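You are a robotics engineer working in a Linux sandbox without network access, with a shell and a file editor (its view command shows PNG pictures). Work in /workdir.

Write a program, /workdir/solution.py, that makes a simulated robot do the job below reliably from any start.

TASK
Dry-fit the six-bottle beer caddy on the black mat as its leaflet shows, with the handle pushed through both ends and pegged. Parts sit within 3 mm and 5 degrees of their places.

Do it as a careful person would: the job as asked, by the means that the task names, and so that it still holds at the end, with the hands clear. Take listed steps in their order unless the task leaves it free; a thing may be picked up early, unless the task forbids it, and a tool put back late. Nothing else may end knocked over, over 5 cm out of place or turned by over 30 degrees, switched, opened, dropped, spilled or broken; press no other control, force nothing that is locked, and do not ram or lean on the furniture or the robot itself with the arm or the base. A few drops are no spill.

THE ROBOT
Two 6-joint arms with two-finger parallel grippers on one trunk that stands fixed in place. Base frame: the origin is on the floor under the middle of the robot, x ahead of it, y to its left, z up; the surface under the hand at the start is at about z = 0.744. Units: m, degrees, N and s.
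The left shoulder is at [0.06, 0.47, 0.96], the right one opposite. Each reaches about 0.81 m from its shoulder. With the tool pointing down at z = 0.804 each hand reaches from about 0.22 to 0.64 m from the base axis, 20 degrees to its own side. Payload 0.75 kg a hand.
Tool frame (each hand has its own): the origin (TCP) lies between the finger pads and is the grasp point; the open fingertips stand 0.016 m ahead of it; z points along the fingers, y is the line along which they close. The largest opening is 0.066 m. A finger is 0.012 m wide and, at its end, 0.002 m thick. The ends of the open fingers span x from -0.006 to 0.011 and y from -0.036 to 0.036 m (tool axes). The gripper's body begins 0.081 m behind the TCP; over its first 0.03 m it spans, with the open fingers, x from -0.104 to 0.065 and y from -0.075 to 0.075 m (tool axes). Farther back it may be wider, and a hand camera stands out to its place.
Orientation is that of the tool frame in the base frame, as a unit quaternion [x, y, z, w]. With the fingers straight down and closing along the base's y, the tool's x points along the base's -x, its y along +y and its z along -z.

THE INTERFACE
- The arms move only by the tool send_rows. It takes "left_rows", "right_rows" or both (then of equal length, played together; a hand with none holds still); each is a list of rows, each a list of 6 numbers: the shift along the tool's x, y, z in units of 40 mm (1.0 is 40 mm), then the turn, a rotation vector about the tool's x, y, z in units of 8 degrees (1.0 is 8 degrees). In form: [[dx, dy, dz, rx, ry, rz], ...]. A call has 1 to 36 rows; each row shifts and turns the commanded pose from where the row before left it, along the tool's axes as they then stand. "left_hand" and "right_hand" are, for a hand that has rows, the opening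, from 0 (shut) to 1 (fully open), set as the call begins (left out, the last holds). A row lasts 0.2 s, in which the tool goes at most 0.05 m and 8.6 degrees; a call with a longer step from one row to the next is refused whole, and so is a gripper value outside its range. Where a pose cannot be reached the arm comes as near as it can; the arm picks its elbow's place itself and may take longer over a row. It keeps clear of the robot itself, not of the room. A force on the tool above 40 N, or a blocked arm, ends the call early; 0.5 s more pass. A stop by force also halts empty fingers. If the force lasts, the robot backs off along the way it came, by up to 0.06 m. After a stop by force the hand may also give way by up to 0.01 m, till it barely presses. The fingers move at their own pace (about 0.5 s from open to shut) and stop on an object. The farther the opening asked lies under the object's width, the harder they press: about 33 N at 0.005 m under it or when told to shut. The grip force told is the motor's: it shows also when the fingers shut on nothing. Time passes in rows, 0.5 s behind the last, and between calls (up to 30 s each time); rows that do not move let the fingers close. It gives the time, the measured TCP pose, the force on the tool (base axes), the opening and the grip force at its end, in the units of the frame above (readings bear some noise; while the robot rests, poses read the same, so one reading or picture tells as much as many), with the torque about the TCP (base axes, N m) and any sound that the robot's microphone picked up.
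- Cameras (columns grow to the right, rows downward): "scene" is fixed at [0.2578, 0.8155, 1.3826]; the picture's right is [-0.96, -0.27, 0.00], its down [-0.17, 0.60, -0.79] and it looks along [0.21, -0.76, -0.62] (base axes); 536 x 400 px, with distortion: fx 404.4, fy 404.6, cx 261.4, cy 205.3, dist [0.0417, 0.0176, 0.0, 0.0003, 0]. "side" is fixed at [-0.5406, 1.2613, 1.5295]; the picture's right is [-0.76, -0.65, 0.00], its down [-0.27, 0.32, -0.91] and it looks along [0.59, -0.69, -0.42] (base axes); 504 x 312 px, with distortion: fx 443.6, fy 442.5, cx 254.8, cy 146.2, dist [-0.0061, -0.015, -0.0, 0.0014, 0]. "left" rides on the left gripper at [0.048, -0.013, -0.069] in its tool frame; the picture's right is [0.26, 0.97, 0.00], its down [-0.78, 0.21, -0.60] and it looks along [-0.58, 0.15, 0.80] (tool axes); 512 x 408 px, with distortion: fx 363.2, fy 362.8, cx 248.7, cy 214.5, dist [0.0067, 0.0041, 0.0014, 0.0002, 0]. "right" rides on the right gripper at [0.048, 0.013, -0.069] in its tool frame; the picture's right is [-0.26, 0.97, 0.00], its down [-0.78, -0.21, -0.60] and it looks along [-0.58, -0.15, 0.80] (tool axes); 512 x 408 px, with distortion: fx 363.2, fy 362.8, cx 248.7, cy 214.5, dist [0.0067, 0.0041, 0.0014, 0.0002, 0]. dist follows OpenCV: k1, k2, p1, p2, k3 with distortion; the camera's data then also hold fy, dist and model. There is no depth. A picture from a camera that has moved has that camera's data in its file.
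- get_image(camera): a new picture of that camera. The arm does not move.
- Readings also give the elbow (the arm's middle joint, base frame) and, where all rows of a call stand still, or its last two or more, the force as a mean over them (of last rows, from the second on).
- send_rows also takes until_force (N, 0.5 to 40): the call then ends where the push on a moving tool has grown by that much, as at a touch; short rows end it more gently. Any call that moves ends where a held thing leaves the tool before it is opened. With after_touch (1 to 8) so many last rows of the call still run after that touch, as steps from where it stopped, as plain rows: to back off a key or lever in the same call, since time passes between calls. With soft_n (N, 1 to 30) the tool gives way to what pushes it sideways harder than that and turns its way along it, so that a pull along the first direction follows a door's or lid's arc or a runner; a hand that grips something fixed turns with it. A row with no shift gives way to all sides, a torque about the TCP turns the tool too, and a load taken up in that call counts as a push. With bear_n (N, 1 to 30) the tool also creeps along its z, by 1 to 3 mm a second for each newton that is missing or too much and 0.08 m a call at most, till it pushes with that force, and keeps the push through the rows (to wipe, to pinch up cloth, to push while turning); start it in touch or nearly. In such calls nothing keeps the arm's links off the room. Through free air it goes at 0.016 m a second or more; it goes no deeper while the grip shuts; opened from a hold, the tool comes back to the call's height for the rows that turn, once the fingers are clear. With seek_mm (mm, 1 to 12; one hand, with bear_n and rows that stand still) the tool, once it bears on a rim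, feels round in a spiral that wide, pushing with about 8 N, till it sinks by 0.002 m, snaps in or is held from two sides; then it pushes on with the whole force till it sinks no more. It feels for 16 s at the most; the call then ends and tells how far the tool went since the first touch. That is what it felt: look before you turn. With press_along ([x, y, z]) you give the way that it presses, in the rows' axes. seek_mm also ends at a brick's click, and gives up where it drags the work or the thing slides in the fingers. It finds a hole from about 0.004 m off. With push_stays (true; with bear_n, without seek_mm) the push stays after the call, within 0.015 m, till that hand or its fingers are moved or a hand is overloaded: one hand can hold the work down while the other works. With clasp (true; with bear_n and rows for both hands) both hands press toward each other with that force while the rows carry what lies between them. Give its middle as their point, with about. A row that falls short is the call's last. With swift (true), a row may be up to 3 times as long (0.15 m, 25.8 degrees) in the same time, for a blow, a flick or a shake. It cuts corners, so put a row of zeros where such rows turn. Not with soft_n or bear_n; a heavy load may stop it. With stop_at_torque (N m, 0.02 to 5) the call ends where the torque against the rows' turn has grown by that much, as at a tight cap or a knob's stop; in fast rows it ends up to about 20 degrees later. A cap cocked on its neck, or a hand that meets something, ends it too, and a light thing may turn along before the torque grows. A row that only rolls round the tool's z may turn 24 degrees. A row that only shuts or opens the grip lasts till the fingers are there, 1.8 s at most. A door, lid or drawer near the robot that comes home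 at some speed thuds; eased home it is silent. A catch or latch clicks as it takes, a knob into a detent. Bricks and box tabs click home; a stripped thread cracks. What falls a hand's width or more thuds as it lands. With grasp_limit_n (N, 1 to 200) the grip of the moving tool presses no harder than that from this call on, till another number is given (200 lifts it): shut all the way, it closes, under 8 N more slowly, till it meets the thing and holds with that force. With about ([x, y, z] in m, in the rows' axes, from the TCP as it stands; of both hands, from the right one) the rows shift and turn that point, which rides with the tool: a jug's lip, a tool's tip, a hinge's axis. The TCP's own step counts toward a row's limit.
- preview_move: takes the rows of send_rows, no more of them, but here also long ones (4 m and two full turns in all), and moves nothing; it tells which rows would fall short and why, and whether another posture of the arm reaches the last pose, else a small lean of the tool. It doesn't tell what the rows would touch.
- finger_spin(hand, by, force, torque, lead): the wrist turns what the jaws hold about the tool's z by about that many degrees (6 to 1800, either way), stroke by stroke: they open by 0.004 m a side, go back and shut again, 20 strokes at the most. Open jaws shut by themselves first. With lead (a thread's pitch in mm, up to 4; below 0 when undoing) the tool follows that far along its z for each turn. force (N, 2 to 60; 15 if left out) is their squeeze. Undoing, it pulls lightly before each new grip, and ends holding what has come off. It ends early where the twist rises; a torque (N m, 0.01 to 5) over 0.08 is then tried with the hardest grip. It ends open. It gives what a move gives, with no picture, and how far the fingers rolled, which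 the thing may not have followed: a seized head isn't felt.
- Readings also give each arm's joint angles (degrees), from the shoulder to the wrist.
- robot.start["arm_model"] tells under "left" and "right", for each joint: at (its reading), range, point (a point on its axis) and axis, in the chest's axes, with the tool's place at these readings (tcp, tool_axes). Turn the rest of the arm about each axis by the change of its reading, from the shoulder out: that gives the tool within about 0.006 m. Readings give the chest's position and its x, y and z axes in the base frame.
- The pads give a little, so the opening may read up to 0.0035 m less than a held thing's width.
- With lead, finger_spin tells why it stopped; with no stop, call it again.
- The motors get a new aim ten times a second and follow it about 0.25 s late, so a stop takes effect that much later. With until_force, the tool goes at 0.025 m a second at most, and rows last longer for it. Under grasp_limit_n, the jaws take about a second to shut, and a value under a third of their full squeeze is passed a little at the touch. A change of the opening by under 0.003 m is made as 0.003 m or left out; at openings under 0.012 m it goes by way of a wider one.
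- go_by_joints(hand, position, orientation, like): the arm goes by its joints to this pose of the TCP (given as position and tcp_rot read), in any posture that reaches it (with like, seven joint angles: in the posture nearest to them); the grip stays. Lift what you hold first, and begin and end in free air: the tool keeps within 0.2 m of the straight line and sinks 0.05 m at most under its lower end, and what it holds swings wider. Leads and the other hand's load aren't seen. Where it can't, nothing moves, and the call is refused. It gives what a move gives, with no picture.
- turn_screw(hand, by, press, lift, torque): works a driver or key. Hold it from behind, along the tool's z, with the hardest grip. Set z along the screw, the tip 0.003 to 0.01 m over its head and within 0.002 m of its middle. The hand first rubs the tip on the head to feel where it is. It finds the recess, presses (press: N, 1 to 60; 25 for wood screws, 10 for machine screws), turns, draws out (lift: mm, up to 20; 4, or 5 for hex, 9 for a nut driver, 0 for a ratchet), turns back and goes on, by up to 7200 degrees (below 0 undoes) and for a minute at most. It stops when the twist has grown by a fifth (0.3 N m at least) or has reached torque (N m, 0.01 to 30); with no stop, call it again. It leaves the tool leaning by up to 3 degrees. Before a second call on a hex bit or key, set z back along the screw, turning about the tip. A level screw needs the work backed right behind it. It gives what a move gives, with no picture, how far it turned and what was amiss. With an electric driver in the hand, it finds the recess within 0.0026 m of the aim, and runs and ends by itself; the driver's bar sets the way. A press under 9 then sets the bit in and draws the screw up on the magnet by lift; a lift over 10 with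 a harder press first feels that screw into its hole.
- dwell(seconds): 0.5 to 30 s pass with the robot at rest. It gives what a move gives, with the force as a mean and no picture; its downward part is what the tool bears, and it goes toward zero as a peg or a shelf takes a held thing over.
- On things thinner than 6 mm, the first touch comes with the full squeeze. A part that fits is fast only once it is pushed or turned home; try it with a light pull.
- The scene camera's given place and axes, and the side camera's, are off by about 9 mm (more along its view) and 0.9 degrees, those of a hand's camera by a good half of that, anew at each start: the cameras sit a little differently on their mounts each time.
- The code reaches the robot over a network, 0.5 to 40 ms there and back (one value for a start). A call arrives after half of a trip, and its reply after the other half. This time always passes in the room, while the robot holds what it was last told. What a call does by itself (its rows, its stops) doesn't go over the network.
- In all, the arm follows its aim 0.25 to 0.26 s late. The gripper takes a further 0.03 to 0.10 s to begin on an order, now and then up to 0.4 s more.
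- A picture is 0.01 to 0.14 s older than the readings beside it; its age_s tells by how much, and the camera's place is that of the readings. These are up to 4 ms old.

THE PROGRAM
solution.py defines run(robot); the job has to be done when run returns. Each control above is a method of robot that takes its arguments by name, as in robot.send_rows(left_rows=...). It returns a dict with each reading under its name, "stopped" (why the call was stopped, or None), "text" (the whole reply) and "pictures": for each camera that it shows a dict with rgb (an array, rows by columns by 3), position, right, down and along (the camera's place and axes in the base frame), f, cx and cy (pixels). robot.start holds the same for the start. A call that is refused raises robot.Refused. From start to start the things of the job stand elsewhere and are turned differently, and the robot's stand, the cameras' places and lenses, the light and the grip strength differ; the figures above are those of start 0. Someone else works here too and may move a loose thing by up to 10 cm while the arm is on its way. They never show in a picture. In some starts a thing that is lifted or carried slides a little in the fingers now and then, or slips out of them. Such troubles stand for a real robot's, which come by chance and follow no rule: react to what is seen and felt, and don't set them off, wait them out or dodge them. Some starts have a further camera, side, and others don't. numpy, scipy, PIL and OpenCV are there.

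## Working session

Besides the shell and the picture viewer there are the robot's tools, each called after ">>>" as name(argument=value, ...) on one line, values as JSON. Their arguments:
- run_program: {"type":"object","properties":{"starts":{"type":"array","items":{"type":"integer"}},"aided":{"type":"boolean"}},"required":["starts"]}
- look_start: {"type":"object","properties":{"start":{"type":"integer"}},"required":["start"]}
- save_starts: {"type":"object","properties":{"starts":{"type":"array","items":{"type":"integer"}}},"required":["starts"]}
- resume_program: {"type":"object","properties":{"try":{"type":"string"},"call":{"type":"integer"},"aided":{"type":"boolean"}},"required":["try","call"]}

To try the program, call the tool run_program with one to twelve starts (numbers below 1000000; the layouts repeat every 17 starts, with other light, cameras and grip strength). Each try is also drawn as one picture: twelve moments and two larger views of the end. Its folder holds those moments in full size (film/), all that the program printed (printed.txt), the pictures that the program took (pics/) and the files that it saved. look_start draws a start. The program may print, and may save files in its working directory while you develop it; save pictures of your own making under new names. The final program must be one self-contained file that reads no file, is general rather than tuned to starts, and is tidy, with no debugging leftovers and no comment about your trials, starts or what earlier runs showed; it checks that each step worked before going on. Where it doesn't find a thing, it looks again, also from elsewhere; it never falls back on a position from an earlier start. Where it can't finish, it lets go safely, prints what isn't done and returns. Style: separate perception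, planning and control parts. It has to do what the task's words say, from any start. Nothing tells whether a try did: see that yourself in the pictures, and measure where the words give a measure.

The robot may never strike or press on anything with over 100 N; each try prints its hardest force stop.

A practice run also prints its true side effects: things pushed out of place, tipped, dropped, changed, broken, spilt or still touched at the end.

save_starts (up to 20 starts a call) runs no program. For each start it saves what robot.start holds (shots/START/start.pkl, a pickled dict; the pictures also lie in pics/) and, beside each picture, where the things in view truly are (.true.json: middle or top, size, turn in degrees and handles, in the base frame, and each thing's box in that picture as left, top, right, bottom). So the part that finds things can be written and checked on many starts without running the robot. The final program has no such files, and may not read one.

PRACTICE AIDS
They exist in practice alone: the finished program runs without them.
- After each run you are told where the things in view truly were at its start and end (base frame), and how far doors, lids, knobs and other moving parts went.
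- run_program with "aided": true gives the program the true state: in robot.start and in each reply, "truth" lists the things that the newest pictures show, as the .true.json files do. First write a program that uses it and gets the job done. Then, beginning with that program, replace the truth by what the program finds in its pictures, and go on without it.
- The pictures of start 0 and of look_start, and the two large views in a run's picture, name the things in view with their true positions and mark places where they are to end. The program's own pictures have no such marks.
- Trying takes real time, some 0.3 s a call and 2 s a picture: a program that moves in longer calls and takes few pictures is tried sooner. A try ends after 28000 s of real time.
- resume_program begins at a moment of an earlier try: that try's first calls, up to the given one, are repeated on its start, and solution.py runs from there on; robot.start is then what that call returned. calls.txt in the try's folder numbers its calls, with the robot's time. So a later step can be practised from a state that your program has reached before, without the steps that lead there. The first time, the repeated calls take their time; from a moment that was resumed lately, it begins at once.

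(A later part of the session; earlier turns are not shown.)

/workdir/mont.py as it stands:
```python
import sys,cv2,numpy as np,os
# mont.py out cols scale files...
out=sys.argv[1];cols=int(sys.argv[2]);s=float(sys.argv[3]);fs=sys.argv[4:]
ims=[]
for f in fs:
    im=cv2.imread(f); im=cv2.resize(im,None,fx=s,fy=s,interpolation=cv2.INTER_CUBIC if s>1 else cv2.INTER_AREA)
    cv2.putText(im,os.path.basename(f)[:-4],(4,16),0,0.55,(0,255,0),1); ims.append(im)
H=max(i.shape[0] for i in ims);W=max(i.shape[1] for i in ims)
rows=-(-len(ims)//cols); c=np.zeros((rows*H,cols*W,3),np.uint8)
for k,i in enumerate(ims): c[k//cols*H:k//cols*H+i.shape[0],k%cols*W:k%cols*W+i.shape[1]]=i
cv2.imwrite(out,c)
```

```bash
cd /workdir && sed -n '400,410p' runs/047_start171/calls.txt | cut -c1-700; cat dev/ex6.py; cat build.py; sed -n 1,314p src/i_grip.py | grep -n "def exits" -A32
```

```text
400 678.8 s send_rows
401 678.8 s get_image
402 687.0 s send_rows
403 687.0 s get_image
404 693.4 s send_rows
405 694.9 s send_rows
406 697.0 s send_rows
407 697.8 s go_by_joints
408 706.0 s send_rows
409 711.7 s send_rows
410 711.8 s get_image
def run(robot):
    cfg=eval(open('/workdir/dev/cfg').read());R=Rec(robot,cfg.get('call',0))
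    try:
        if cfg.get('run'):
            J,first=restore('/workdir/runs/%s/ck/%d.pkl'%(cfg['run'],cfg['call']));J.sightings=[]
        else: J,first=Job(R),0
        STATE['world']=J.world;steps=J.steps();persist=Job.persist
        def traced(J,*step):
            k=next((k for k,s in enumerate(steps) if s is not None and len(s)==len(step) and all(a is b or a==b if not isinstance(a,np.ndarray) else a is b for a,b in zip(s[:4],step))),None)
            if k is not None: checkpoint((J,k),'%d %s'%(k,step[1].name if len(step)>1 else step[0].__name__))
            return persist(J,*step)
        Job.persist=traced;Job.steps=lambda J:steps[first:cfg.get('until',99)]
        J.run()
        for p in J.world.fitted(): say('END',nm(p),sp(gap(p.place,p.value) if p.kind is not FLOOR else gap(J.world.mat.pose@ON_MAT,p.pose)),'trust %s'%p.trust)
    except Exception: traceback.print_exc()
    print('calls',R.n,'wait %.0f total %.0f'%(R.wait,time.time()-T0))
# build.py [dev files...] -> solution.py
import sys,glob
src=''.join(open(f).read().rstrip('\n')+'\n' for f in sorted(glob.glob('src/*.py')))
if __name__=='__main__':
    for f in sys.argv[1:]: src+='\n\n'+open(f).read()
    open('solution.py','w').write(src);print(len(src.splitlines()),'lines')
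105:    def exits(self, space, tools, grips, grace=0.0):
106-        """For each tool pose the best straight way of the open fingers off the part, and its cost."""
107-        steps = frame(place=self.WAYS[:, None] * self.BACK[:, None])
108-        lines = tools[:, None, None] @ steps
109-        costs = self.rate(space, np.concatenate([np.broadcast_to(tools[:, None, None], lines[:, :, :1].shape), lines], 2), grace)
110-        free = space.gripper.at(grips[:, None] @ steps[:, -1]).clearance(self.kind.shape.boxes, 25 * MM)
111-        costs = 0.5 * costs + 2 * shortfall(free, 25 * MM) + 0.3 * (1 + self.WAYS[:, 2])
112-        best = np.argmin(costs, 1)
113-        return lines[np.arange(len(best)), best], costs[np.arange(len(best)), best]
114-
115-    def options(self, hand, poses, fitting=None):
116-        """The cost of each twin of each grip, for a part that goes through the poses to where it rests."""
117-        out = []
118-        for pinch in PINCHES[self.kind]:
119-            space, grips = self.space(hand, pinch.width), self.kind.twins[:, None] @ pinch.poses
120-            costs = pinch.cost + strain(self.kind, poses[-1], grips) + (fitting.charge(grips) if fitting else 0)
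121-            costs[space.linkage.leeway(space.linkage.joints(poses[-1] @ grips)) < 0] = np.inf
122-            good = np.isfinite(costs)
123-            costs[good] += np.where(space.reach((poses[-1] @ grips[good])[:, None], MM)[1] > 0, 0, np.inf)
124-            good = np.isfinite(costs)
125-            costs[good] += self.rate(space, poses @ grips[good][:, None], care=fitting.care if fitting else 0)
126-            good = np.isfinite(costs) & (costs <= costs.min(0) + 0.3)
127-            costs[good] += self.exits(space, poses[-1] @ grips[good], grips[good])[1]
128-            out.append(np.where(good, costs, np.inf))
129-        return np.hstack(out)
130-
131-    def lift(self):
132-        """The part's poses from where it is free of its neighbours down to where it rests."""
133-        poses = moved(self.part.pose, np.arange(0.025, 0.3, 0.015)[:, None] * EZ)
134-        others = Boxes.join([body.boxes for body in self.world.present() if body is not self.part])
135-        free = self.kind.shape.boxes.at(poses).clearance(others, 15 * MM) >= 15 * MM
136-        return np.array([*poses[np.argmax(free)::-2], self.part.pose])
137-
```

```bash
cd /workdir && cp solution.py /tmp/sol_dev.py && cat > solution.py <<'E'
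import numpy as np
def run(robot):
    def pic(n='right'): robot.get_image(camera=n)
    def s(rows,**k):
        r=robot.send_rows(right_rows=rows,**k);print(np.round(r['right_position'],4),np.round(r['right_contact_force'],1),r['right_gripper_width'],r['right_grip_force'],r['stopped'])
    Z=[0]*6
    pic();s([Z],right_hand=14/66);pic();pic('left');s([Z],right_hand=6.7/66);pic();pic('left')
    for k in range(5):
        s([[0,0,-0.2,0,0,0]]);pic()
    pic('left')
E
```

```text
(no output)
```

>>> resume_program(try="047_start171", call=403)

```text
start 171: the program ran to its end; ended at 698 s after 18 calls; force stops 0; side effects: cad slat21 is still touched; picture: runs/048_start171/film.png
truly, at the start (base frame, m): caddy floor middle [0.552, -0.002, 0.751], turned -90.0 degrees; end panel middle [0.505, -0.332, 0.874], turned 0.0 degrees; pale slat middle [0.419, 0.395, 0.763], turned 0.0 degrees; red slat middle [0.419, 0.226, 0.763], turned 0.0 degrees; pale slat middle [0.419, 0.311, 0.763], turned 0.0 degrees; top rail middle [0.354, -0.009, 0.757], turned -90.0 degrees; short divider middle [0.505, -0.207, 0.781], turned 0.0 degrees; handle peg middle [0.552, 0.271, 0.77], turned 124.0 degrees; end panel middle [0.505, -0.396, 0.874], turned 0.0 degrees; pale slat middle [0.419, 0.353, 0.763], turned 0.0 degrees; red slat middle [0.419, 0.185, 0.763], turned 0.0 degrees; pale slat middle [0.647, 0.291, 0.753], turned -90.0 degrees; top rail middle [0.412, -0.002, 0.757], turned -90.0 degrees; short divider middle [0.505, -0.267, 0.781], turned 0.0 degrees; handle peg middle [0.576, 0.362, 0.77], turned -61.0 degrees; long divider middle [0.335, -0.293, 0.786], turned -90.0 degrees
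truly, at the end (base frame, m): caddy floor middle [0.55, -0.01, 0.751], turned -96.0 degrees; end panel middle [0.537, -0.126, 0.872], turned -6.0 degrees; pale slat middle [0.419, 0.395, 0.763], turned 0.0 degrees; red slat middle [0.419, 0.226, 0.763], turned 0.0 degrees; pale slat middle [0.419, 0.311, 0.763], turned 0.0 degrees; top rail middle [0.354, -0.009, 0.757], turned -90.0 degrees; short divider middle [0.547, -0.046, 0.795], turned -7.0 degrees; handle peg middle [0.552, 0.271, 0.77], turned 124.0 degrees; end panel middle [0.563, 0.098, 0.872], turned 173.0 degrees; pale slat middle [0.419, 0.353, 0.763], turned 0.0 degrees; red slat middle [0.419, 0.185, 0.763], turned 0.0 degrees; pale slat middle [0.625, -0.021, 0.85], turned -97.0 degrees; top rail middle [0.412, -0.002, 0.757], turned -90.0 degrees; short divider middle [0.554, 0.025, 0.795], turned -6.0 degrees; handle peg middle [0.576, 0.362, 0.77], turned -61.0 degrees; long divider middle [0.55, -0.011, 0.792], turned -97.0 degrees
[ 0.6228 -0.1339  0.8758] [-3.2 -0.9  0.4] 0.0095 0.1 None
[ 0.6222 -0.1334  0.8752] [ 3.4  1.  -0.5] 0.0068 0.0 None
[ 0.619  -0.1353  0.874 ] [17.9  7.3  0.8] 0.0068 0.2 None
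[ 0.6179 -0.1389  0.8743] [23.2  9.6 -2.4] 0.0074 0.7 None
[ 0.6153 -0.1431  0.8739] [25.3 11.6 -5.7] 0.0076 1.7 None
[ 0.6129 -0.1472  0.8741] [26.  12.2 -7.4] 0.0074 0.7 None
[ 0.6108 -0.1518  0.8742] [25.7 11.8 -8.1] 0.0072 0.5 None
```

```bash
cd /workdir && ls runs/048_start171/pics/*.png | tail -12; python3 mont.py v/a.png 4 0.95 $(ls runs/048_start171/pics/*.png | tail -11)
```

```text
runs/048_start171/pics/450_left.png
runs/048_start171/pics/451_right.png
runs/048_start171/pics/453_right.png
runs/048_start171/pics/454_left.png
runs/048_start171/pics/456_right.png
runs/048_start171/pics/457_left.png
runs/048_start171/pics/459_right.png
runs/048_start171/pics/461_right.png
runs/048_start171/pics/463_right.png
runs/048_start171/pics/465_right.png
runs/048_start171/pics/467_right.png
runs/048_start171/pics/468_left.png
```

View /workdir/v/a.png

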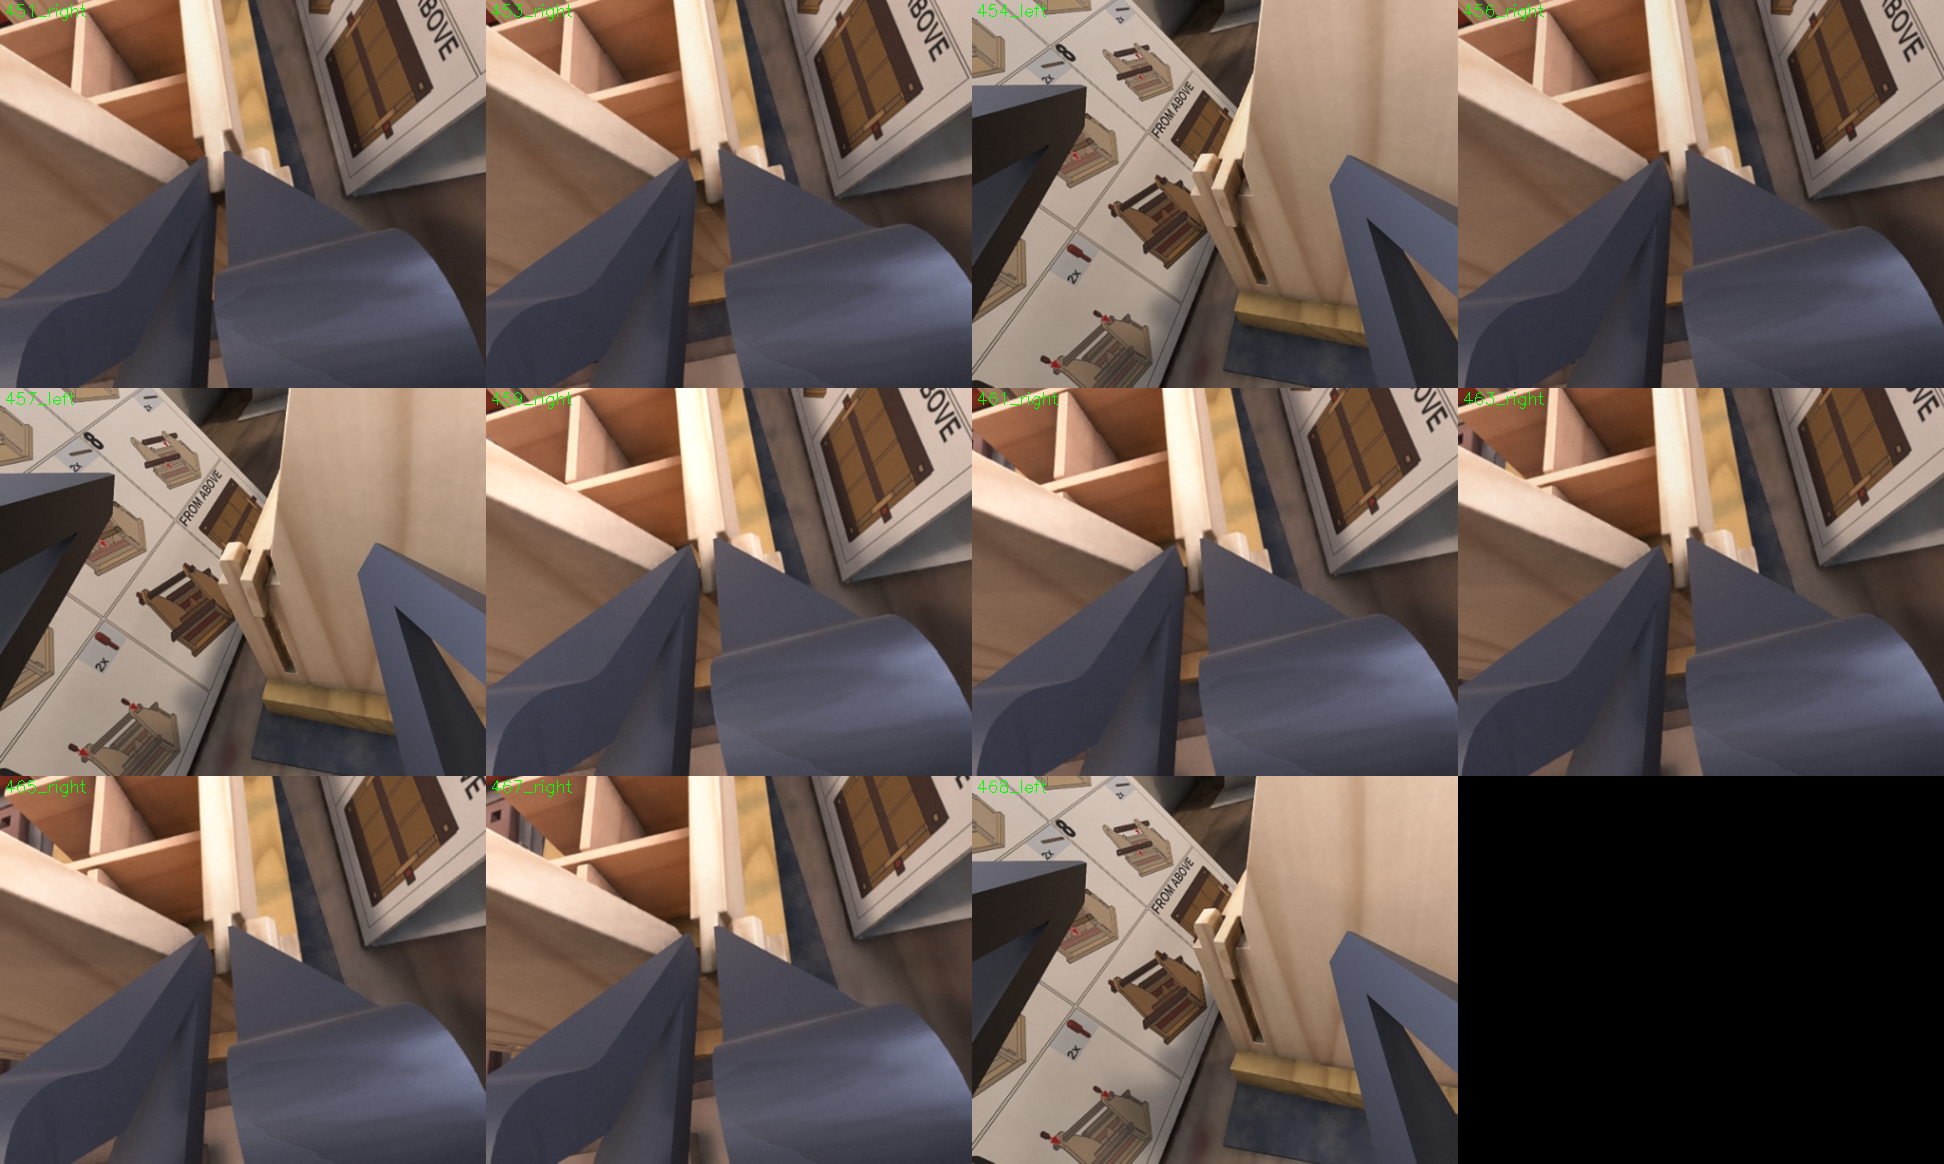

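```bash
cd /workdir && cat > solution.py <<'E'
import numpy as np
from scipy.spatial.transform import Rotation as R
def run(robot):
    M=R.from_quat(robot.start['right_tcp_rot']).as_matrix()
    def pic(n='right'): robot.get_image(camera=n)
    def s(rows,**k):
        r=robot.send_rows(right_rows=rows,**k);print(np.round(r['right_position'],4),np.round(r['right_contact_force'],1),r['right_gripper_width'],r['right_grip_force'],r['stopped']);return r['right_gripper_width']
    Z=[0]*6
    w=s([Z],right_hand=14/66)
    for k in range(4):
        if w>0.012: break
        s([Z],right_hand=(w-0.0032)/0.066);s([[*(M.T@[0,0,0.004]/0.04),0,0,0],Z]);pic();w=s([Z],right_hand=14/66);pic()
    pic('left')
    s([[0,0,-0.3,0,0,0]]*5);pic();pic('left')
E
```

```text
(no output)
```

>>> resume_program(try="047_start171", call=403)

```text
start 171: the program ran to its end; ended at 728 s after 25 calls; force stops 0; side effects: none; picture: runs/049_start171/film.png
truly, at the start (base frame, m): caddy floor middle [0.552, -0.002, 0.751], turned -90.0 degrees; end panel middle [0.505, -0.332, 0.874], turned 0.0 degrees; pale slat middle [0.419, 0.395, 0.763], turned 0.0 degrees; red slat middle [0.419, 0.226, 0.763], turned 0.0 degrees; pale slat middle [0.419, 0.311, 0.763], turned 0.0 degrees; top rail middle [0.354, -0.009, 0.757], turned -90.0 degrees; short divider middle [0.505, -0.207, 0.781], turned 0.0 degrees; handle peg middle [0.552, 0.271, 0.77], turned 124.0 degrees; end panel middle [0.505, -0.396, 0.874], turned 0.0 degrees; pale slat middle [0.419, 0.353, 0.763], turned 0.0 degrees; red slat middle [0.419, 0.185, 0.763], turned 0.0 degrees; pale slat middle [0.647, 0.291, 0.753], turned -90.0 degrees; top rail middle [0.412, -0.002, 0.757], turned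 -90.0 degrees; short divider middle [0.505, -0.267, 0.781], turned 0.0 degrees; handle peg middle [0.576, 0.362, 0.77], turned -61.0 degrees; long divider middle [0.335, -0.293, 0.786], turned -90.0 degrees
truly, at the end (base frame, m): caddy floor middle [0.55, -0.011, 0.751], turned -96.0 degrees; end panel middle [0.539, -0.123, 0.872], turned -6.0 degrees; pale slat middle [0.419, 0.395, 0.763], turned 0.0 degrees; red slat middle [0.419, 0.226, 0.763], turned 0.0 degrees; pale slat middle [0.419, 0.311, 0.763], turned 0.0 degrees; top rail middle [0.354, -0.009, 0.757], turned -90.0 degrees; short divider middle [0.547, -0.047, 0.795], turned -6.0 degrees; handle peg middle [0.552, 0.271, 0.77], turned 124.0 degrees; end panel middle [0.562, 0.1, 0.872], turned 174.0 degrees; pale slat middle [0.419, 0.353, 0.763], turned 0.0 degrees; red slat middle [0.419, 0.185, 0.763], turned 0.0 degrees; pale slat middle [0.626, -0.02, 0.785], turned -96.0 degrees; top rail middle [0.412, -0.002, 0.757], turned -90.0 degrees; short divider middle [0.554, 0.024, 0.795], turned -6.0 degrees; handle peg middle [0.576, 0.362, 0.77], turned -61.0 degrees; long divider middle [0.55, -0.011, 0.792], turned -96.0 degrees
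[ 0.6229 -0.134   0.8758] [-8.  -2.5  0.2] 0.0095 0.0 None
[ 0.6221 -0.1335  0.8753] [4.1 1.2 0.2] 0.0068 0.1 None
[ 0.6218 -0.1336  0.8747] [5.2 2.1 3. ] 0.0067 0.1 None
[ 0.6213 -0.1332  0.875 ] [-0.6 -0.2 -0.5] 0.0094 0.2 None
[ 0.621  -0.1331  0.8754] [-15.7  -5.1   1.5] 0.0067 0.1 None
[ 0.6209 -0.1337  0.8751] [-0.1  0.5  0.8] 0.0067 0.1 None
[ 0.6206 -0.1334  0.8751] [3.5 1.8 0.8] 0.0095 0.0 None
[ 0.6206 -0.1336  0.875 ] [-15.9  -3.8   1.7] 0.0067 0.0 None
[ 0.6206 -0.1336  0.875 ] [ 6.   2.8 -1.8] 0.0067 0.0 None
[ 0.6196 -0.1332  0.8751] [-1.1 -0.4 -1. ] 0.0095 0.1 None
[ 0.6192 -0.1333  0.8752] [-22.7  -5.7   1.5] 0.0068 0.1 None
[ 0.6195 -0.1337  0.8748] [-14.5  -3.1  -2.3] 0.0068 0.1 None
[ 0.6188 -0.1333  0.8752] [-0.9 -0.5 -0.1] 0.0099 0.1 None
[ 0.6223 -0.1932  0.9009] [24.6  3.8 -6.4] 0.0137 0.1 None
```

```bash
cd /workdir && sed -i 's/\[0,0,0.004\]/[0,0,0.004 if k else 0.021]/' solution.py
```

```text
(no output)
```

>>> resume_program(try="047_start171", call=403)

```text
start 171: the program ran to its end; ended at 712 s after 25 calls; force stops 0; side effects: none; picture: runs/050_start171/film.png
truly, at the start (base frame, m): caddy floor middle [0.552, -0.002, 0.751], turned -90.0 degrees; end panel middle [0.505, -0.332, 0.874], turned 0.0 degrees; pale slat middle [0.419, 0.395, 0.763], turned 0.0 degrees; red slat middle [0.419, 0.226, 0.763], turned 0.0 degrees; pale slat middle [0.419, 0.311, 0.763], turned 0.0 degrees; top rail middle [0.354, -0.009, 0.757], turned -90.0 degrees; short divider middle [0.505, -0.207, 0.781], turned 0.0 degrees; handle peg middle [0.552, 0.271, 0.77], turned 124.0 degrees; end panel middle [0.505, -0.396, 0.874], turned 0.0 degrees; pale slat middle [0.419, 0.353, 0.763], turned 0.0 degrees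; red slat middle [0.419, 0.185, 0.763], turned 0.0 degrees; pale slat middle [0.647, 0.291, 0.753], turned -90.0 degrees; top rail middle [0.412, -0.002, 0.757], turned -90.0 degrees; short divider middle [0.505, -0.267, 0.781], turned 0.0 degrees; handle peg middle [0.576, 0.362, 0.77], turned -61.0 degrees; long divider middle [0.335, -0.293, 0.786], turned -90.0 degrees
truly, at the end (base frame, m): caddy floor middle [0.551, -0.003, 0.751], turned -94.0 degrees; end panel middle [0.544, -0.115, 0.872], turned -4.0 degrees; pale slat middle [0.419, 0.395, 0.763], turned 0.0 degrees; red slat middle [0.419, 0.226, 0.763], turned 0.0 degrees; pale slat middle [0.419, 0.311, 0.763], turned 0.0 degrees; top rail middle [0.354, -0.009, 0.757], turned -90.0 degrees; short divider middle [0.549, -0.039, 0.795], turned -4.0 degrees; handle peg middle [0.552, 0.271, 0.77], turned 124.0 degrees; end panel middle [0.558, 0.109, 0.872], turned 176.0 degrees; pale slat middle [0.419, 0.353, 0.763], turned 0.0 degrees; red slat middle [0.419, 0.185, 0.763], turned 0.0 degrees; pale slat middle [0.627, -0.008, 0.785], turned -94.0 degrees; top rail middle [0.412, -0.002, 0.757], turned -90.0 degrees; short divider middle [0.553, 0.033, 0.795], turned -3.0 degrees; handle peg middle [0.576, 0.362, 0.77], turned -61.0 degrees; long divider middle [0.551, -0.003, 0.792], turned -94.0 degrees
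[ 0.6229 -0.134   0.8758] [-8.  -2.5  0.2] 0.0095 0.0 None
[ 0.6221 -0.1335  0.8753] [4.1 1.2 0.2] 0.0068 0.1 None
[ 0.619  -0.1348  0.8746] [25.4  9.  -6.3] 0.0068 0.1 None
[ 0.6177 -0.1351  0.8752] [ 3.   1.6 -6. ] 0.0097 0.2 None
[ 0.618  -0.136   0.8752] [ 6.7  2.5 -5.7] 0.007 0.1 None
[ 0.6178 -0.136   0.8755] [ 2.3  1.9 -6.5] 0.007 0.1 None
[ 0.6175 -0.1353  0.8781] [ 3.1  1.1 -4.5] 0.0101 0.0 None
[ 0.618  -0.1359  0.8788] [-1.2 -0.1 -5.3] 0.007 0.1 None
[ 0.618 -0.136  0.879] [13.2  4.2 -8.3] 0.007 0.1 None
[ 0.6175 -0.1353  0.8808] [-8.6 -1.8 -6.7] 0.0103 0.2 None
[ 0.6182 -0.1355  0.881 ] [22.9  6.3 -6.8] 0.0072 0.0 None
[ 0.6184 -0.1354  0.8817] [-4.  -0.9 -7.2] 0.0072 0.0 None
[ 0.6219 -0.1364  0.8895] [-4.5 -0.6 -5.1] 0.0142 0.1 None
[ 0.6207 -0.1893  0.9178] [25.5  5.9 -5.2] 0.0142 0.1 None
```

```bash
cd /workdir && cat src/e_track.py
```

```text
# ---------------------------------------------------------------- perception: matching edges

class Evidence:
    """How much edge (pixels) of a body a picture should show, and which share of it is there beyond chance.

    Both are given for all edges, and then for those that tell the body's place along each of its axes."""

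    def __init__(self, amount=np.zeros(4), found=np.zeros(4)):
        self.amount, self.found = amount, found
        self.support = found / np.maximum(amount, 1e-6)

    def __add__(self, other):
        return Evidence(self.amount + other.amount, self.found + other.found)

    @property
    def margin(self):
        return self.found - 0.25 * self.amount

    @property
    def votes(self):
        """What it adds to the trust in the body."""
        return np.r_[self.margin[0] / 30, (self.found[1:] - 0.15 * self.amount[1:]) / 10]

    @property
    def against(self):
        return self.votes.min() < -0.4


class Sighting:
    """One picture, set against what the world is believed to be."""

    def __init__(self, world, name, picture):
        self.world, self.belief, self.picture, self.name = world, world.belief, picture, name
        self.camera = world.cameras[name]
        self.rng = np.random.default_rng(0)
        self.play = {body: self.belief.cov[body.slot, body.slot].copy() for body in world.bodies}
        self.evidence, self.refound = {}, []

    def solids(self):
        """What can be seen: (frame, shape, pose) of the bodies and the fingers, and the boxes of the arms."""
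        solids = [(body, body.shape, body.pose) for body in self.world.present()]
        screens = [PEEPHOLE.at(body.pose) for body in self.world.present() if body.kind is PANEL]
        for hand in self.world.hands.values():
            solids += [(hand, shape, pose) for shape, pose in hand.fingers()]
            if hand is not self.camera.parent:
                screens.append(hand.boxes())
            else:
                screens += [roots.at(hand.pose @ shift(y=side * hand.opening / 2)) for side, roots in FINGER_ROOTS.items()]
        return solids, Boxes.join(screens)

    def stretches(self, frames, firm=None, spacing=12, margin=3):
        """The visible edges of some frames, with how each error moves their pixels.

        Firm edges are those that the body's own play leaves in place; firm=None takes all."""
        lens, picture, eye = self.camera.lens, self.picture, self.camera.pose
        picture.set_lens(lens.value)
        solids, screens = self.solids()
        wanted = [k for k, solid in enumerate(solids) if solid[0] in frames]
        seen = Stretches(picture, eye, [solid[1:] for solid in solids], wanted, screens, spacing, margin)
        pull = picture.flow(local(eye, seen.point)) @ eye[:3, :3].T
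        pull = np.concatenate([pull, np.cross(seen.point[:, None], pull)], 2)
        flow, own = np.zeros((len(pull), 2, len(self.belief.cov))), self.camera.motion()
        still, axis = np.ones(len(pull), bool), np.ones((len(pull), 4))
        for k in np.unique(seen.owner):
            body, mine = solids[k][0], seen.owner == k
            flow[mine] = pull[mine] @ (body.motion() - own)
            rows = np.einsum("ni,nij->nj", seen.normal[mine], pull[mine]) @ adjoint(body.pose)
            axis[mine, 1:] = unit(rows[:, :3]) ** 2
            if body in self.play and body.root is not body:
                still[mine] = np.sum(rows @ self.play[body] * rows, 1) < 2.0 ** 2
        flow[:, :, lens.slot] = np.dstack([seen.pixel - picture.centre, np.tile(np.eye(2), (len(pull), 1, 1))])
        seen.add(flow=flow, rows=np.einsum("ni,nij->nj", seen.normal, flow), firm=still, axis=axis,
                 plainness=np.array([solid[1].plainness for solid in solids])[seen.owner],
                 edge=seen.edge + 1000 * seen.owner, owner=np.array([frames.index(solids[k][0]) for k in seen.owner], int))
        if firm is not None:
            seen.keep(still == firm)
        return seen

    def worth(self, seen, trust=1.0):
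        """The weight of each stretch: those of one edge share its bias."""
        trust = trust * np.minimum(seen.length / 10, 1) * np.where(seen.crowded(), 0.15, 1)
        _, edge = np.unique(seen.edge, return_inverse=True)
        scale = self.picture.focal[0] / norm(seen.point - self.camera.pose[:3, 3])
        bias = (0.3 if self.name in HANDS else 1.5) ** 2 + (0.2 * MM * scale) ** 2
        return trust / (0.4 ** 2 + bias * np.bincount(edge, trust)[edge] / 2)

    def search(self, frames, firm, start, blur):
        """The correction that lays the edges best on those of the picture; None if there is no need to search."""
        seen = self.stretches(frames, None if firm else firm, spacing=20, margin=-25 if blur > 3 else 0)
        seen.keep(self.rng.permutation(len(seen))[:260])
        leading = seen.firm | (not firm)
        if leading.sum() < 2:
            return None
        used = np.flatnonzero(np.any(seen.flow != 0, (0, 1)))
        values, vectors = np.linalg.eigh(self.belief.cov[np.ix_(used, used)])
        whiten = vectors[:, values > 1e-14] / np.sqrt(values[values > 1e-14])
        root = self.belief.cov[:, used] @ whiten
        moves, across = seen.flow.reshape(-1, len(root)) @ root, seen.rows[leading] @ root
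        squares, modes = np.linalg.eigh(2 * across.T @ across / len(across))
        count = min(np.sum(squares > 1.0), 7)
        if count == 0:
            return None
        sizes, modes = np.sqrt(squares[-count:]), modes.T[-count:]
        now, moves = modes @ whiten.T @ start[used], (modes @ moves.T).astype(np.float32)
        layers = self.picture.edges.layers(seen.normal)
        weights, pixels = (seen.length / np.where(leading, 20, 30)).astype(np.float32), seen.pixel.astype(np.float32)

        def score(steps):
            shifted = pixels + (steps.astype(np.float32) @ moves).reshape(len(steps), -1, 2)
            return self.picture.edges.near(shifted, layers, blur) @ weights - 0.15 * np.sum((steps + now) ** 2, 1)

        width = np.ones(count) * 1.3 if blur > 3 else np.minimum(1.2, 3 / sizes)
        number = int(np.clip(150 * np.prod(np.maximum(width * sizes / blur, 1)), 600, 20000))
        steps = self.rng.normal(size=(number, count)) * width * self.rng.uniform(0.3, 1.2, (number, 1))
        for jitter in (1.2, 0.8, 0.5, 0.3):
            best = steps[np.argsort(-score(steps))[:50]]
            noise = self.rng.normal(size=(1000, count)) * np.minimum(jitter * blur / sizes, 0.4)
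            steps = np.vstack([best, np.repeat(best, 20, 0) + noise])
        return start + root @ (steps[np.argmax(score(steps))] @ modes)

    def solve(self, seen, start, sigma):
        """The correction that fits the stretches to the steps that lie about sigma from them."""
        likely = seen.strength * np.exp(-0.5 * ((seen.offset - seen.moved[:, None]) / sigma) ** 2)
        total = likely.sum(1)
        misses = np.sum(likely * seen.offset, 1) / np.maximum(total, 1e-9)
        seen.add(weight=self.worth(seen, total / (total + 0.08)) / max(sigma, 1) ** 2)
        used, _, gain = self.belief.gain(seen.rows, seen.weight)
        step = gain @ (seen.rows[:, used].T @ (seen.weight * (misses + seen.rows @ start)))
        seen.add(moved=seen.rows @ (step - start))
        return step

    def probe(self, frames, firm=None):
        """The stretches, with the colour steps that lie across them."""
        seen = self.stretches(frames, firm)
        offset, strength = self.picture.steps(seen.pixel, seen.normal, seen.length, 8)
        seen.add(offset=offset, strength=strength, moved=np.zeros(len(seen)))
        return seen

    @staticmethod
    def weigh(seen, count):
        """The evidence for each of the frames."""
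        near = np.abs(seen.offset - seen.moved[:, None])
        hit = np.max(seen.strength * np.exp(-0.5 * (near / 1.0) ** 2), 1, initial=0)
        chance = np.sum(seen.strength * ((near > 2.5) & (near < 8)), 1) * 0.2
        amounts = [seen.axis.T * seen.length * (seen.owner == k) for k in range(count)]
        return [Evidence(amount @ seen.plainness, amount @ (hit - chance)) for amount in amounts]

    def lay(self, frames, firm=None):
        """Fits the frames' edges to the picture, and keeps the result as far as the picture bears it out."""
        saved, step = self.belief.save(), np.zeros(len(self.belief.cov))

        def move_to(new):
            self.belief.restore(saved)
            self.belief.correct(new)
            return new

        searched = False
        for blur in (4, 2.5):
            found = self.search(frames, firm, step, blur)
            if found is not None:
                step, searched = move_to(found), True
        for sigmas in ((2.5, 2, 1.5), (1.5, 1.1, 0.9)):
            seen, start = self.probe(frames, firm), step
            if len(seen) < 2:
                move_to(0 * step)
                return False
            for sigma in sigmas:
                step = self.solve(seen, start, sigma)
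            move_to(step)
        for k, evidence in enumerate(self.weigh(seen, len(frames))):
            doubted = evidence.margin < (np.array([10, 5, 5, 5]) if searched and len(frames) == 1 else -3)
            seen.keep((seen.owner != k) | np.all(seen.axis[:, doubted] < 0.3, 1))
        if len(seen) < 2 or sum(self.weigh(seen, len(frames)), Evidence()).margin[0] < (10 if searched else 0):
            move_to(0 * step)
            return False
        move_to(self.solve(seen, start, 0.8))
        self.belief.cov = self.belief.narrowed(seen.rows, seen.weight)
        return True

    def absorb(self):
        """Takes the picture in. While it matches poorly, other ways to lay the edges are tried."""
        saved, tries = self.belief.save(), []
        for _ in range(3):
            self.belief.restore(saved)
            self.lay_all()
            total = self.total(self.evidence)
            tries.append((total.margin[0], self.belief.save()))
            if total.support[0] > (0.4 if self.name in HANDS else 0.3):
                return
        self.belief.restore(max(tries, key=lambda each: each[0])[1])
        self.assess()

    def lay_all(self):
        """Lays the edges that stand firmly together, and the loose ones body by body, the plainest first."""
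        bodies = self.world.present()
        seen = self.stretches(bodies, spacing=25, margin=-10)
        firm, loose = (np.bincount(seen.owner, seen.length * mask, len(bodies)) for mask in (seen.firm, ~seen.firm))
        groups = [(amount / 2, [body], False) for body, amount in zip(bodies, loose)]
        for root in {body.root: None for body in bodies}:
            family = [k for k, body in enumerate(bodies) if (body.root is root and firm[k] > 0) or body.parent is root]
            groups.append((firm[family].sum(), [bodies[k] for k in family], True))
        for amount, frames, still in sorted(groups, key=lambda group: -group[0]):
            if amount > 10:
                self.lay(frames, still)
        self.assess()

    def assess(self):
        bodies = self.world.present()
        self.evidence = dict(zip(bodies, self.weigh(self.probe(bodies), len(bodies))))
        to_bench = inv(self.world.bench.pose)
        carried = [body.boxes.grown(1.5 * MM) for body in bodies if isinstance(body.parent, Hand)]
        self.eye, self.screens = to_bench @ self.camera.pose, Boxes.join([self.arms(), *carried]).at(to_bench)

    def arms(self):
        fingers = [shape.boxes.at(pose) for hand in self.world.hands.values() for shape, pose in hand.fingers()]
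        return Boxes.join([self.solids()[1], *fingers]).grown(1.5 * MM)

    def total(self, bodies):
        return sum((self.evidence[body] for body in bodies), Evidence())

    def refind(self, body, share):
        """Looks for a body, and for what is fitted to it, within a share of its play."""
        frames, held, (play, at) = self.world.family(body), isinstance(body.parent, Hand), body.play()
        saved, last, before, overall = self.belief.save(), body.pose, self.total(frames), self.total(self.evidence)
        body.disturb(play * share, at)
        if self.lay(frames) and (body.place is not None or held or self.world.overlap(body) < 4 * MM):
            self.assess()
            after = self.total(frames)
            gain = min(after.margin[0] - max(before.margin[0], 0), self.total(self.evidence).margin[0] - overall.margin[0])
            unproven = held and body.may_slide and abs(gap(last, body.pose)[0]) > 3.5 * MM and after.votes[1] < 1.2
            if after.support[0] > (0.27 if after.votes[1] > 2 else 0.35) and not (after.against or unproven) and gain > 15:
                self.refound.append(body)
                return True
        self.belief.restore(saved)
        self.assess()
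        return False

    def regain(self, body):
        """Looks near its last place for a body that is not there; if it is held, very near first."""
        return isinstance(body.parent, Hand) and self.refind(body, 0.35) or self.refind(body, 1)

    def slide(self, body):
        """Shifts a long part along its length if the picture shows that it ends elsewhere."""
        clue = Clue(self.picture, self.camera.pose, self.arms(), [each for each in self.world.present() if each is not body])
        shifts = np.arange(-100, 101, 2) * MM
        steps = frame(place=np.outer(shifts, EX))
        scores = clue.score(Marks(body.shape.edges, body.shape.soft, 1200), body.pose @ steps, 2.5)
        if body.parent is not self.world.bench or body.value[2, 3] > 0.15:  # only what lies about can have gone far
            scores = scores - 100 * (shifts / (40 * MM)) ** 2
        if scores.max() < max(scores[49:52].max(), 0) + 25:
            return
        saved, before = self.belief.save(), self.evidence[body]
        body.value = body.value @ steps[np.argmax(scores)]
        body.disturb(spread((5, 0.5, 0.5), 0.3))
        self.lay([body])
        self.assess()
        after = self.evidence[body]
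        if after.support[0] > 0.3 and after.votes[:2].sum() > before.votes[:2].sum() + 1 and not after.against:
            self.refound.append(body)
        else:
            self.belief.restore(saved)
            self.assess()

    def bore_vote(self, handle, quarters):
        """1 if one of these faces of the handle shows a dark spot where a bore would be, less than 0 if it plainly shows none."""
        eye, rings = self.camera.pose, np.array([np.c_[circle(0, 0, radius, 12), np.zeros(12)] for radius in (2.2 * MM, 6.8 * MM)])
        spots = frame(place=[np.array([end * BORE + x, y, 9]) * MM for end in (1, -1) for x in range(-5, 6) for y in (-1, 0, 1)])
        spots = (inv(eye) @ handle.pose @ frame(rx(np.array(quarters) * 90 * DEG))[:, None] @ spots).reshape(-1, 4, 4)
        places, points = spots[:, :3, 3], np.array([apply(spot, rings) for spot in spots])
        sizes = -9 * MM * self.picture.focal[0] * np.sum(places * spots[:, :3, 2], 1) / norm(places) ** 2
        points = points[(sizes > 3.2) & (places[:, 2] > 0.03) & self.picture.inside(self.picture.project(points)).all((1, 2))]
        if not len(points):
            return 0
        screens = Boxes.join([self.arms(), *[body.boxes for body in self.world.present() if body is not handle]])
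        shown = np.isinf(screens.entry(eye[:3, 3], apply(eye, points).reshape(-1, 3))).reshape(len(points), -1).all(1)
        light = np.log(self.picture.sample(self.picture.project(points)).sum(-1) + 20)
        darkness = np.max(shown * (np.percentile(light[:, 1], 25, 1) - np.percentile(light[:, 0], 60, 1)))
        return 1 if darkness > 0.4 else -0.4 * (darkness < 0.15 and shown.sum() > 30 and self.evidence[handle].votes[1] > 0)

    def regain_parts(self, recent):
        free = [part for part in self.evidence if part.kind and (part.place is None or part.kind in (PANEL, LONG, PEG) or part is recent)]
        for part in sorted(free, key=lambda each: self.evidence[each].margin[0]):
            if self.evidence[part].against:
                self.regain(part)
        return self.total(self.evidence).margin[0]

    def review(self, recent=None):
        """Looks again for the parts that can shift, or for the whole caddy, if the picture speaks against them."""
        caddy, saved = self.total(self.world.family(self.world.floor)), self.belief.save()
        margin = self.regain_parts(recent)
        if caddy.margin[0] < 0.08 * caddy.amount[0] - 10:
            unmoved = self.belief.save()
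            self.belief.restore(saved)
            self.assess()
            if not self.regain(self.world.floor) or self.regain_parts(recent) < margin + 30:
                self.belief.restore(unmoved)
                self.assess()
        for body in self.evidence:
            if body.may_slide and (body is recent or body.place is not None):
                self.slide(body)
            if body.kind is HANDLE and body.place is None and self.evidence[body].support[0] > 0.3:
                body.bored = np.clip(body.bored + self.bore_vote(body, (0, 2)) - self.bore_vote(body, (1, 3)), -2, 2)
        for body, evidence in self.evidence.items():
            body.trust = np.full(2, 0.5) if body in self.refound else np.clip(body.trust + evidence.votes[:2], -1, 3)
```

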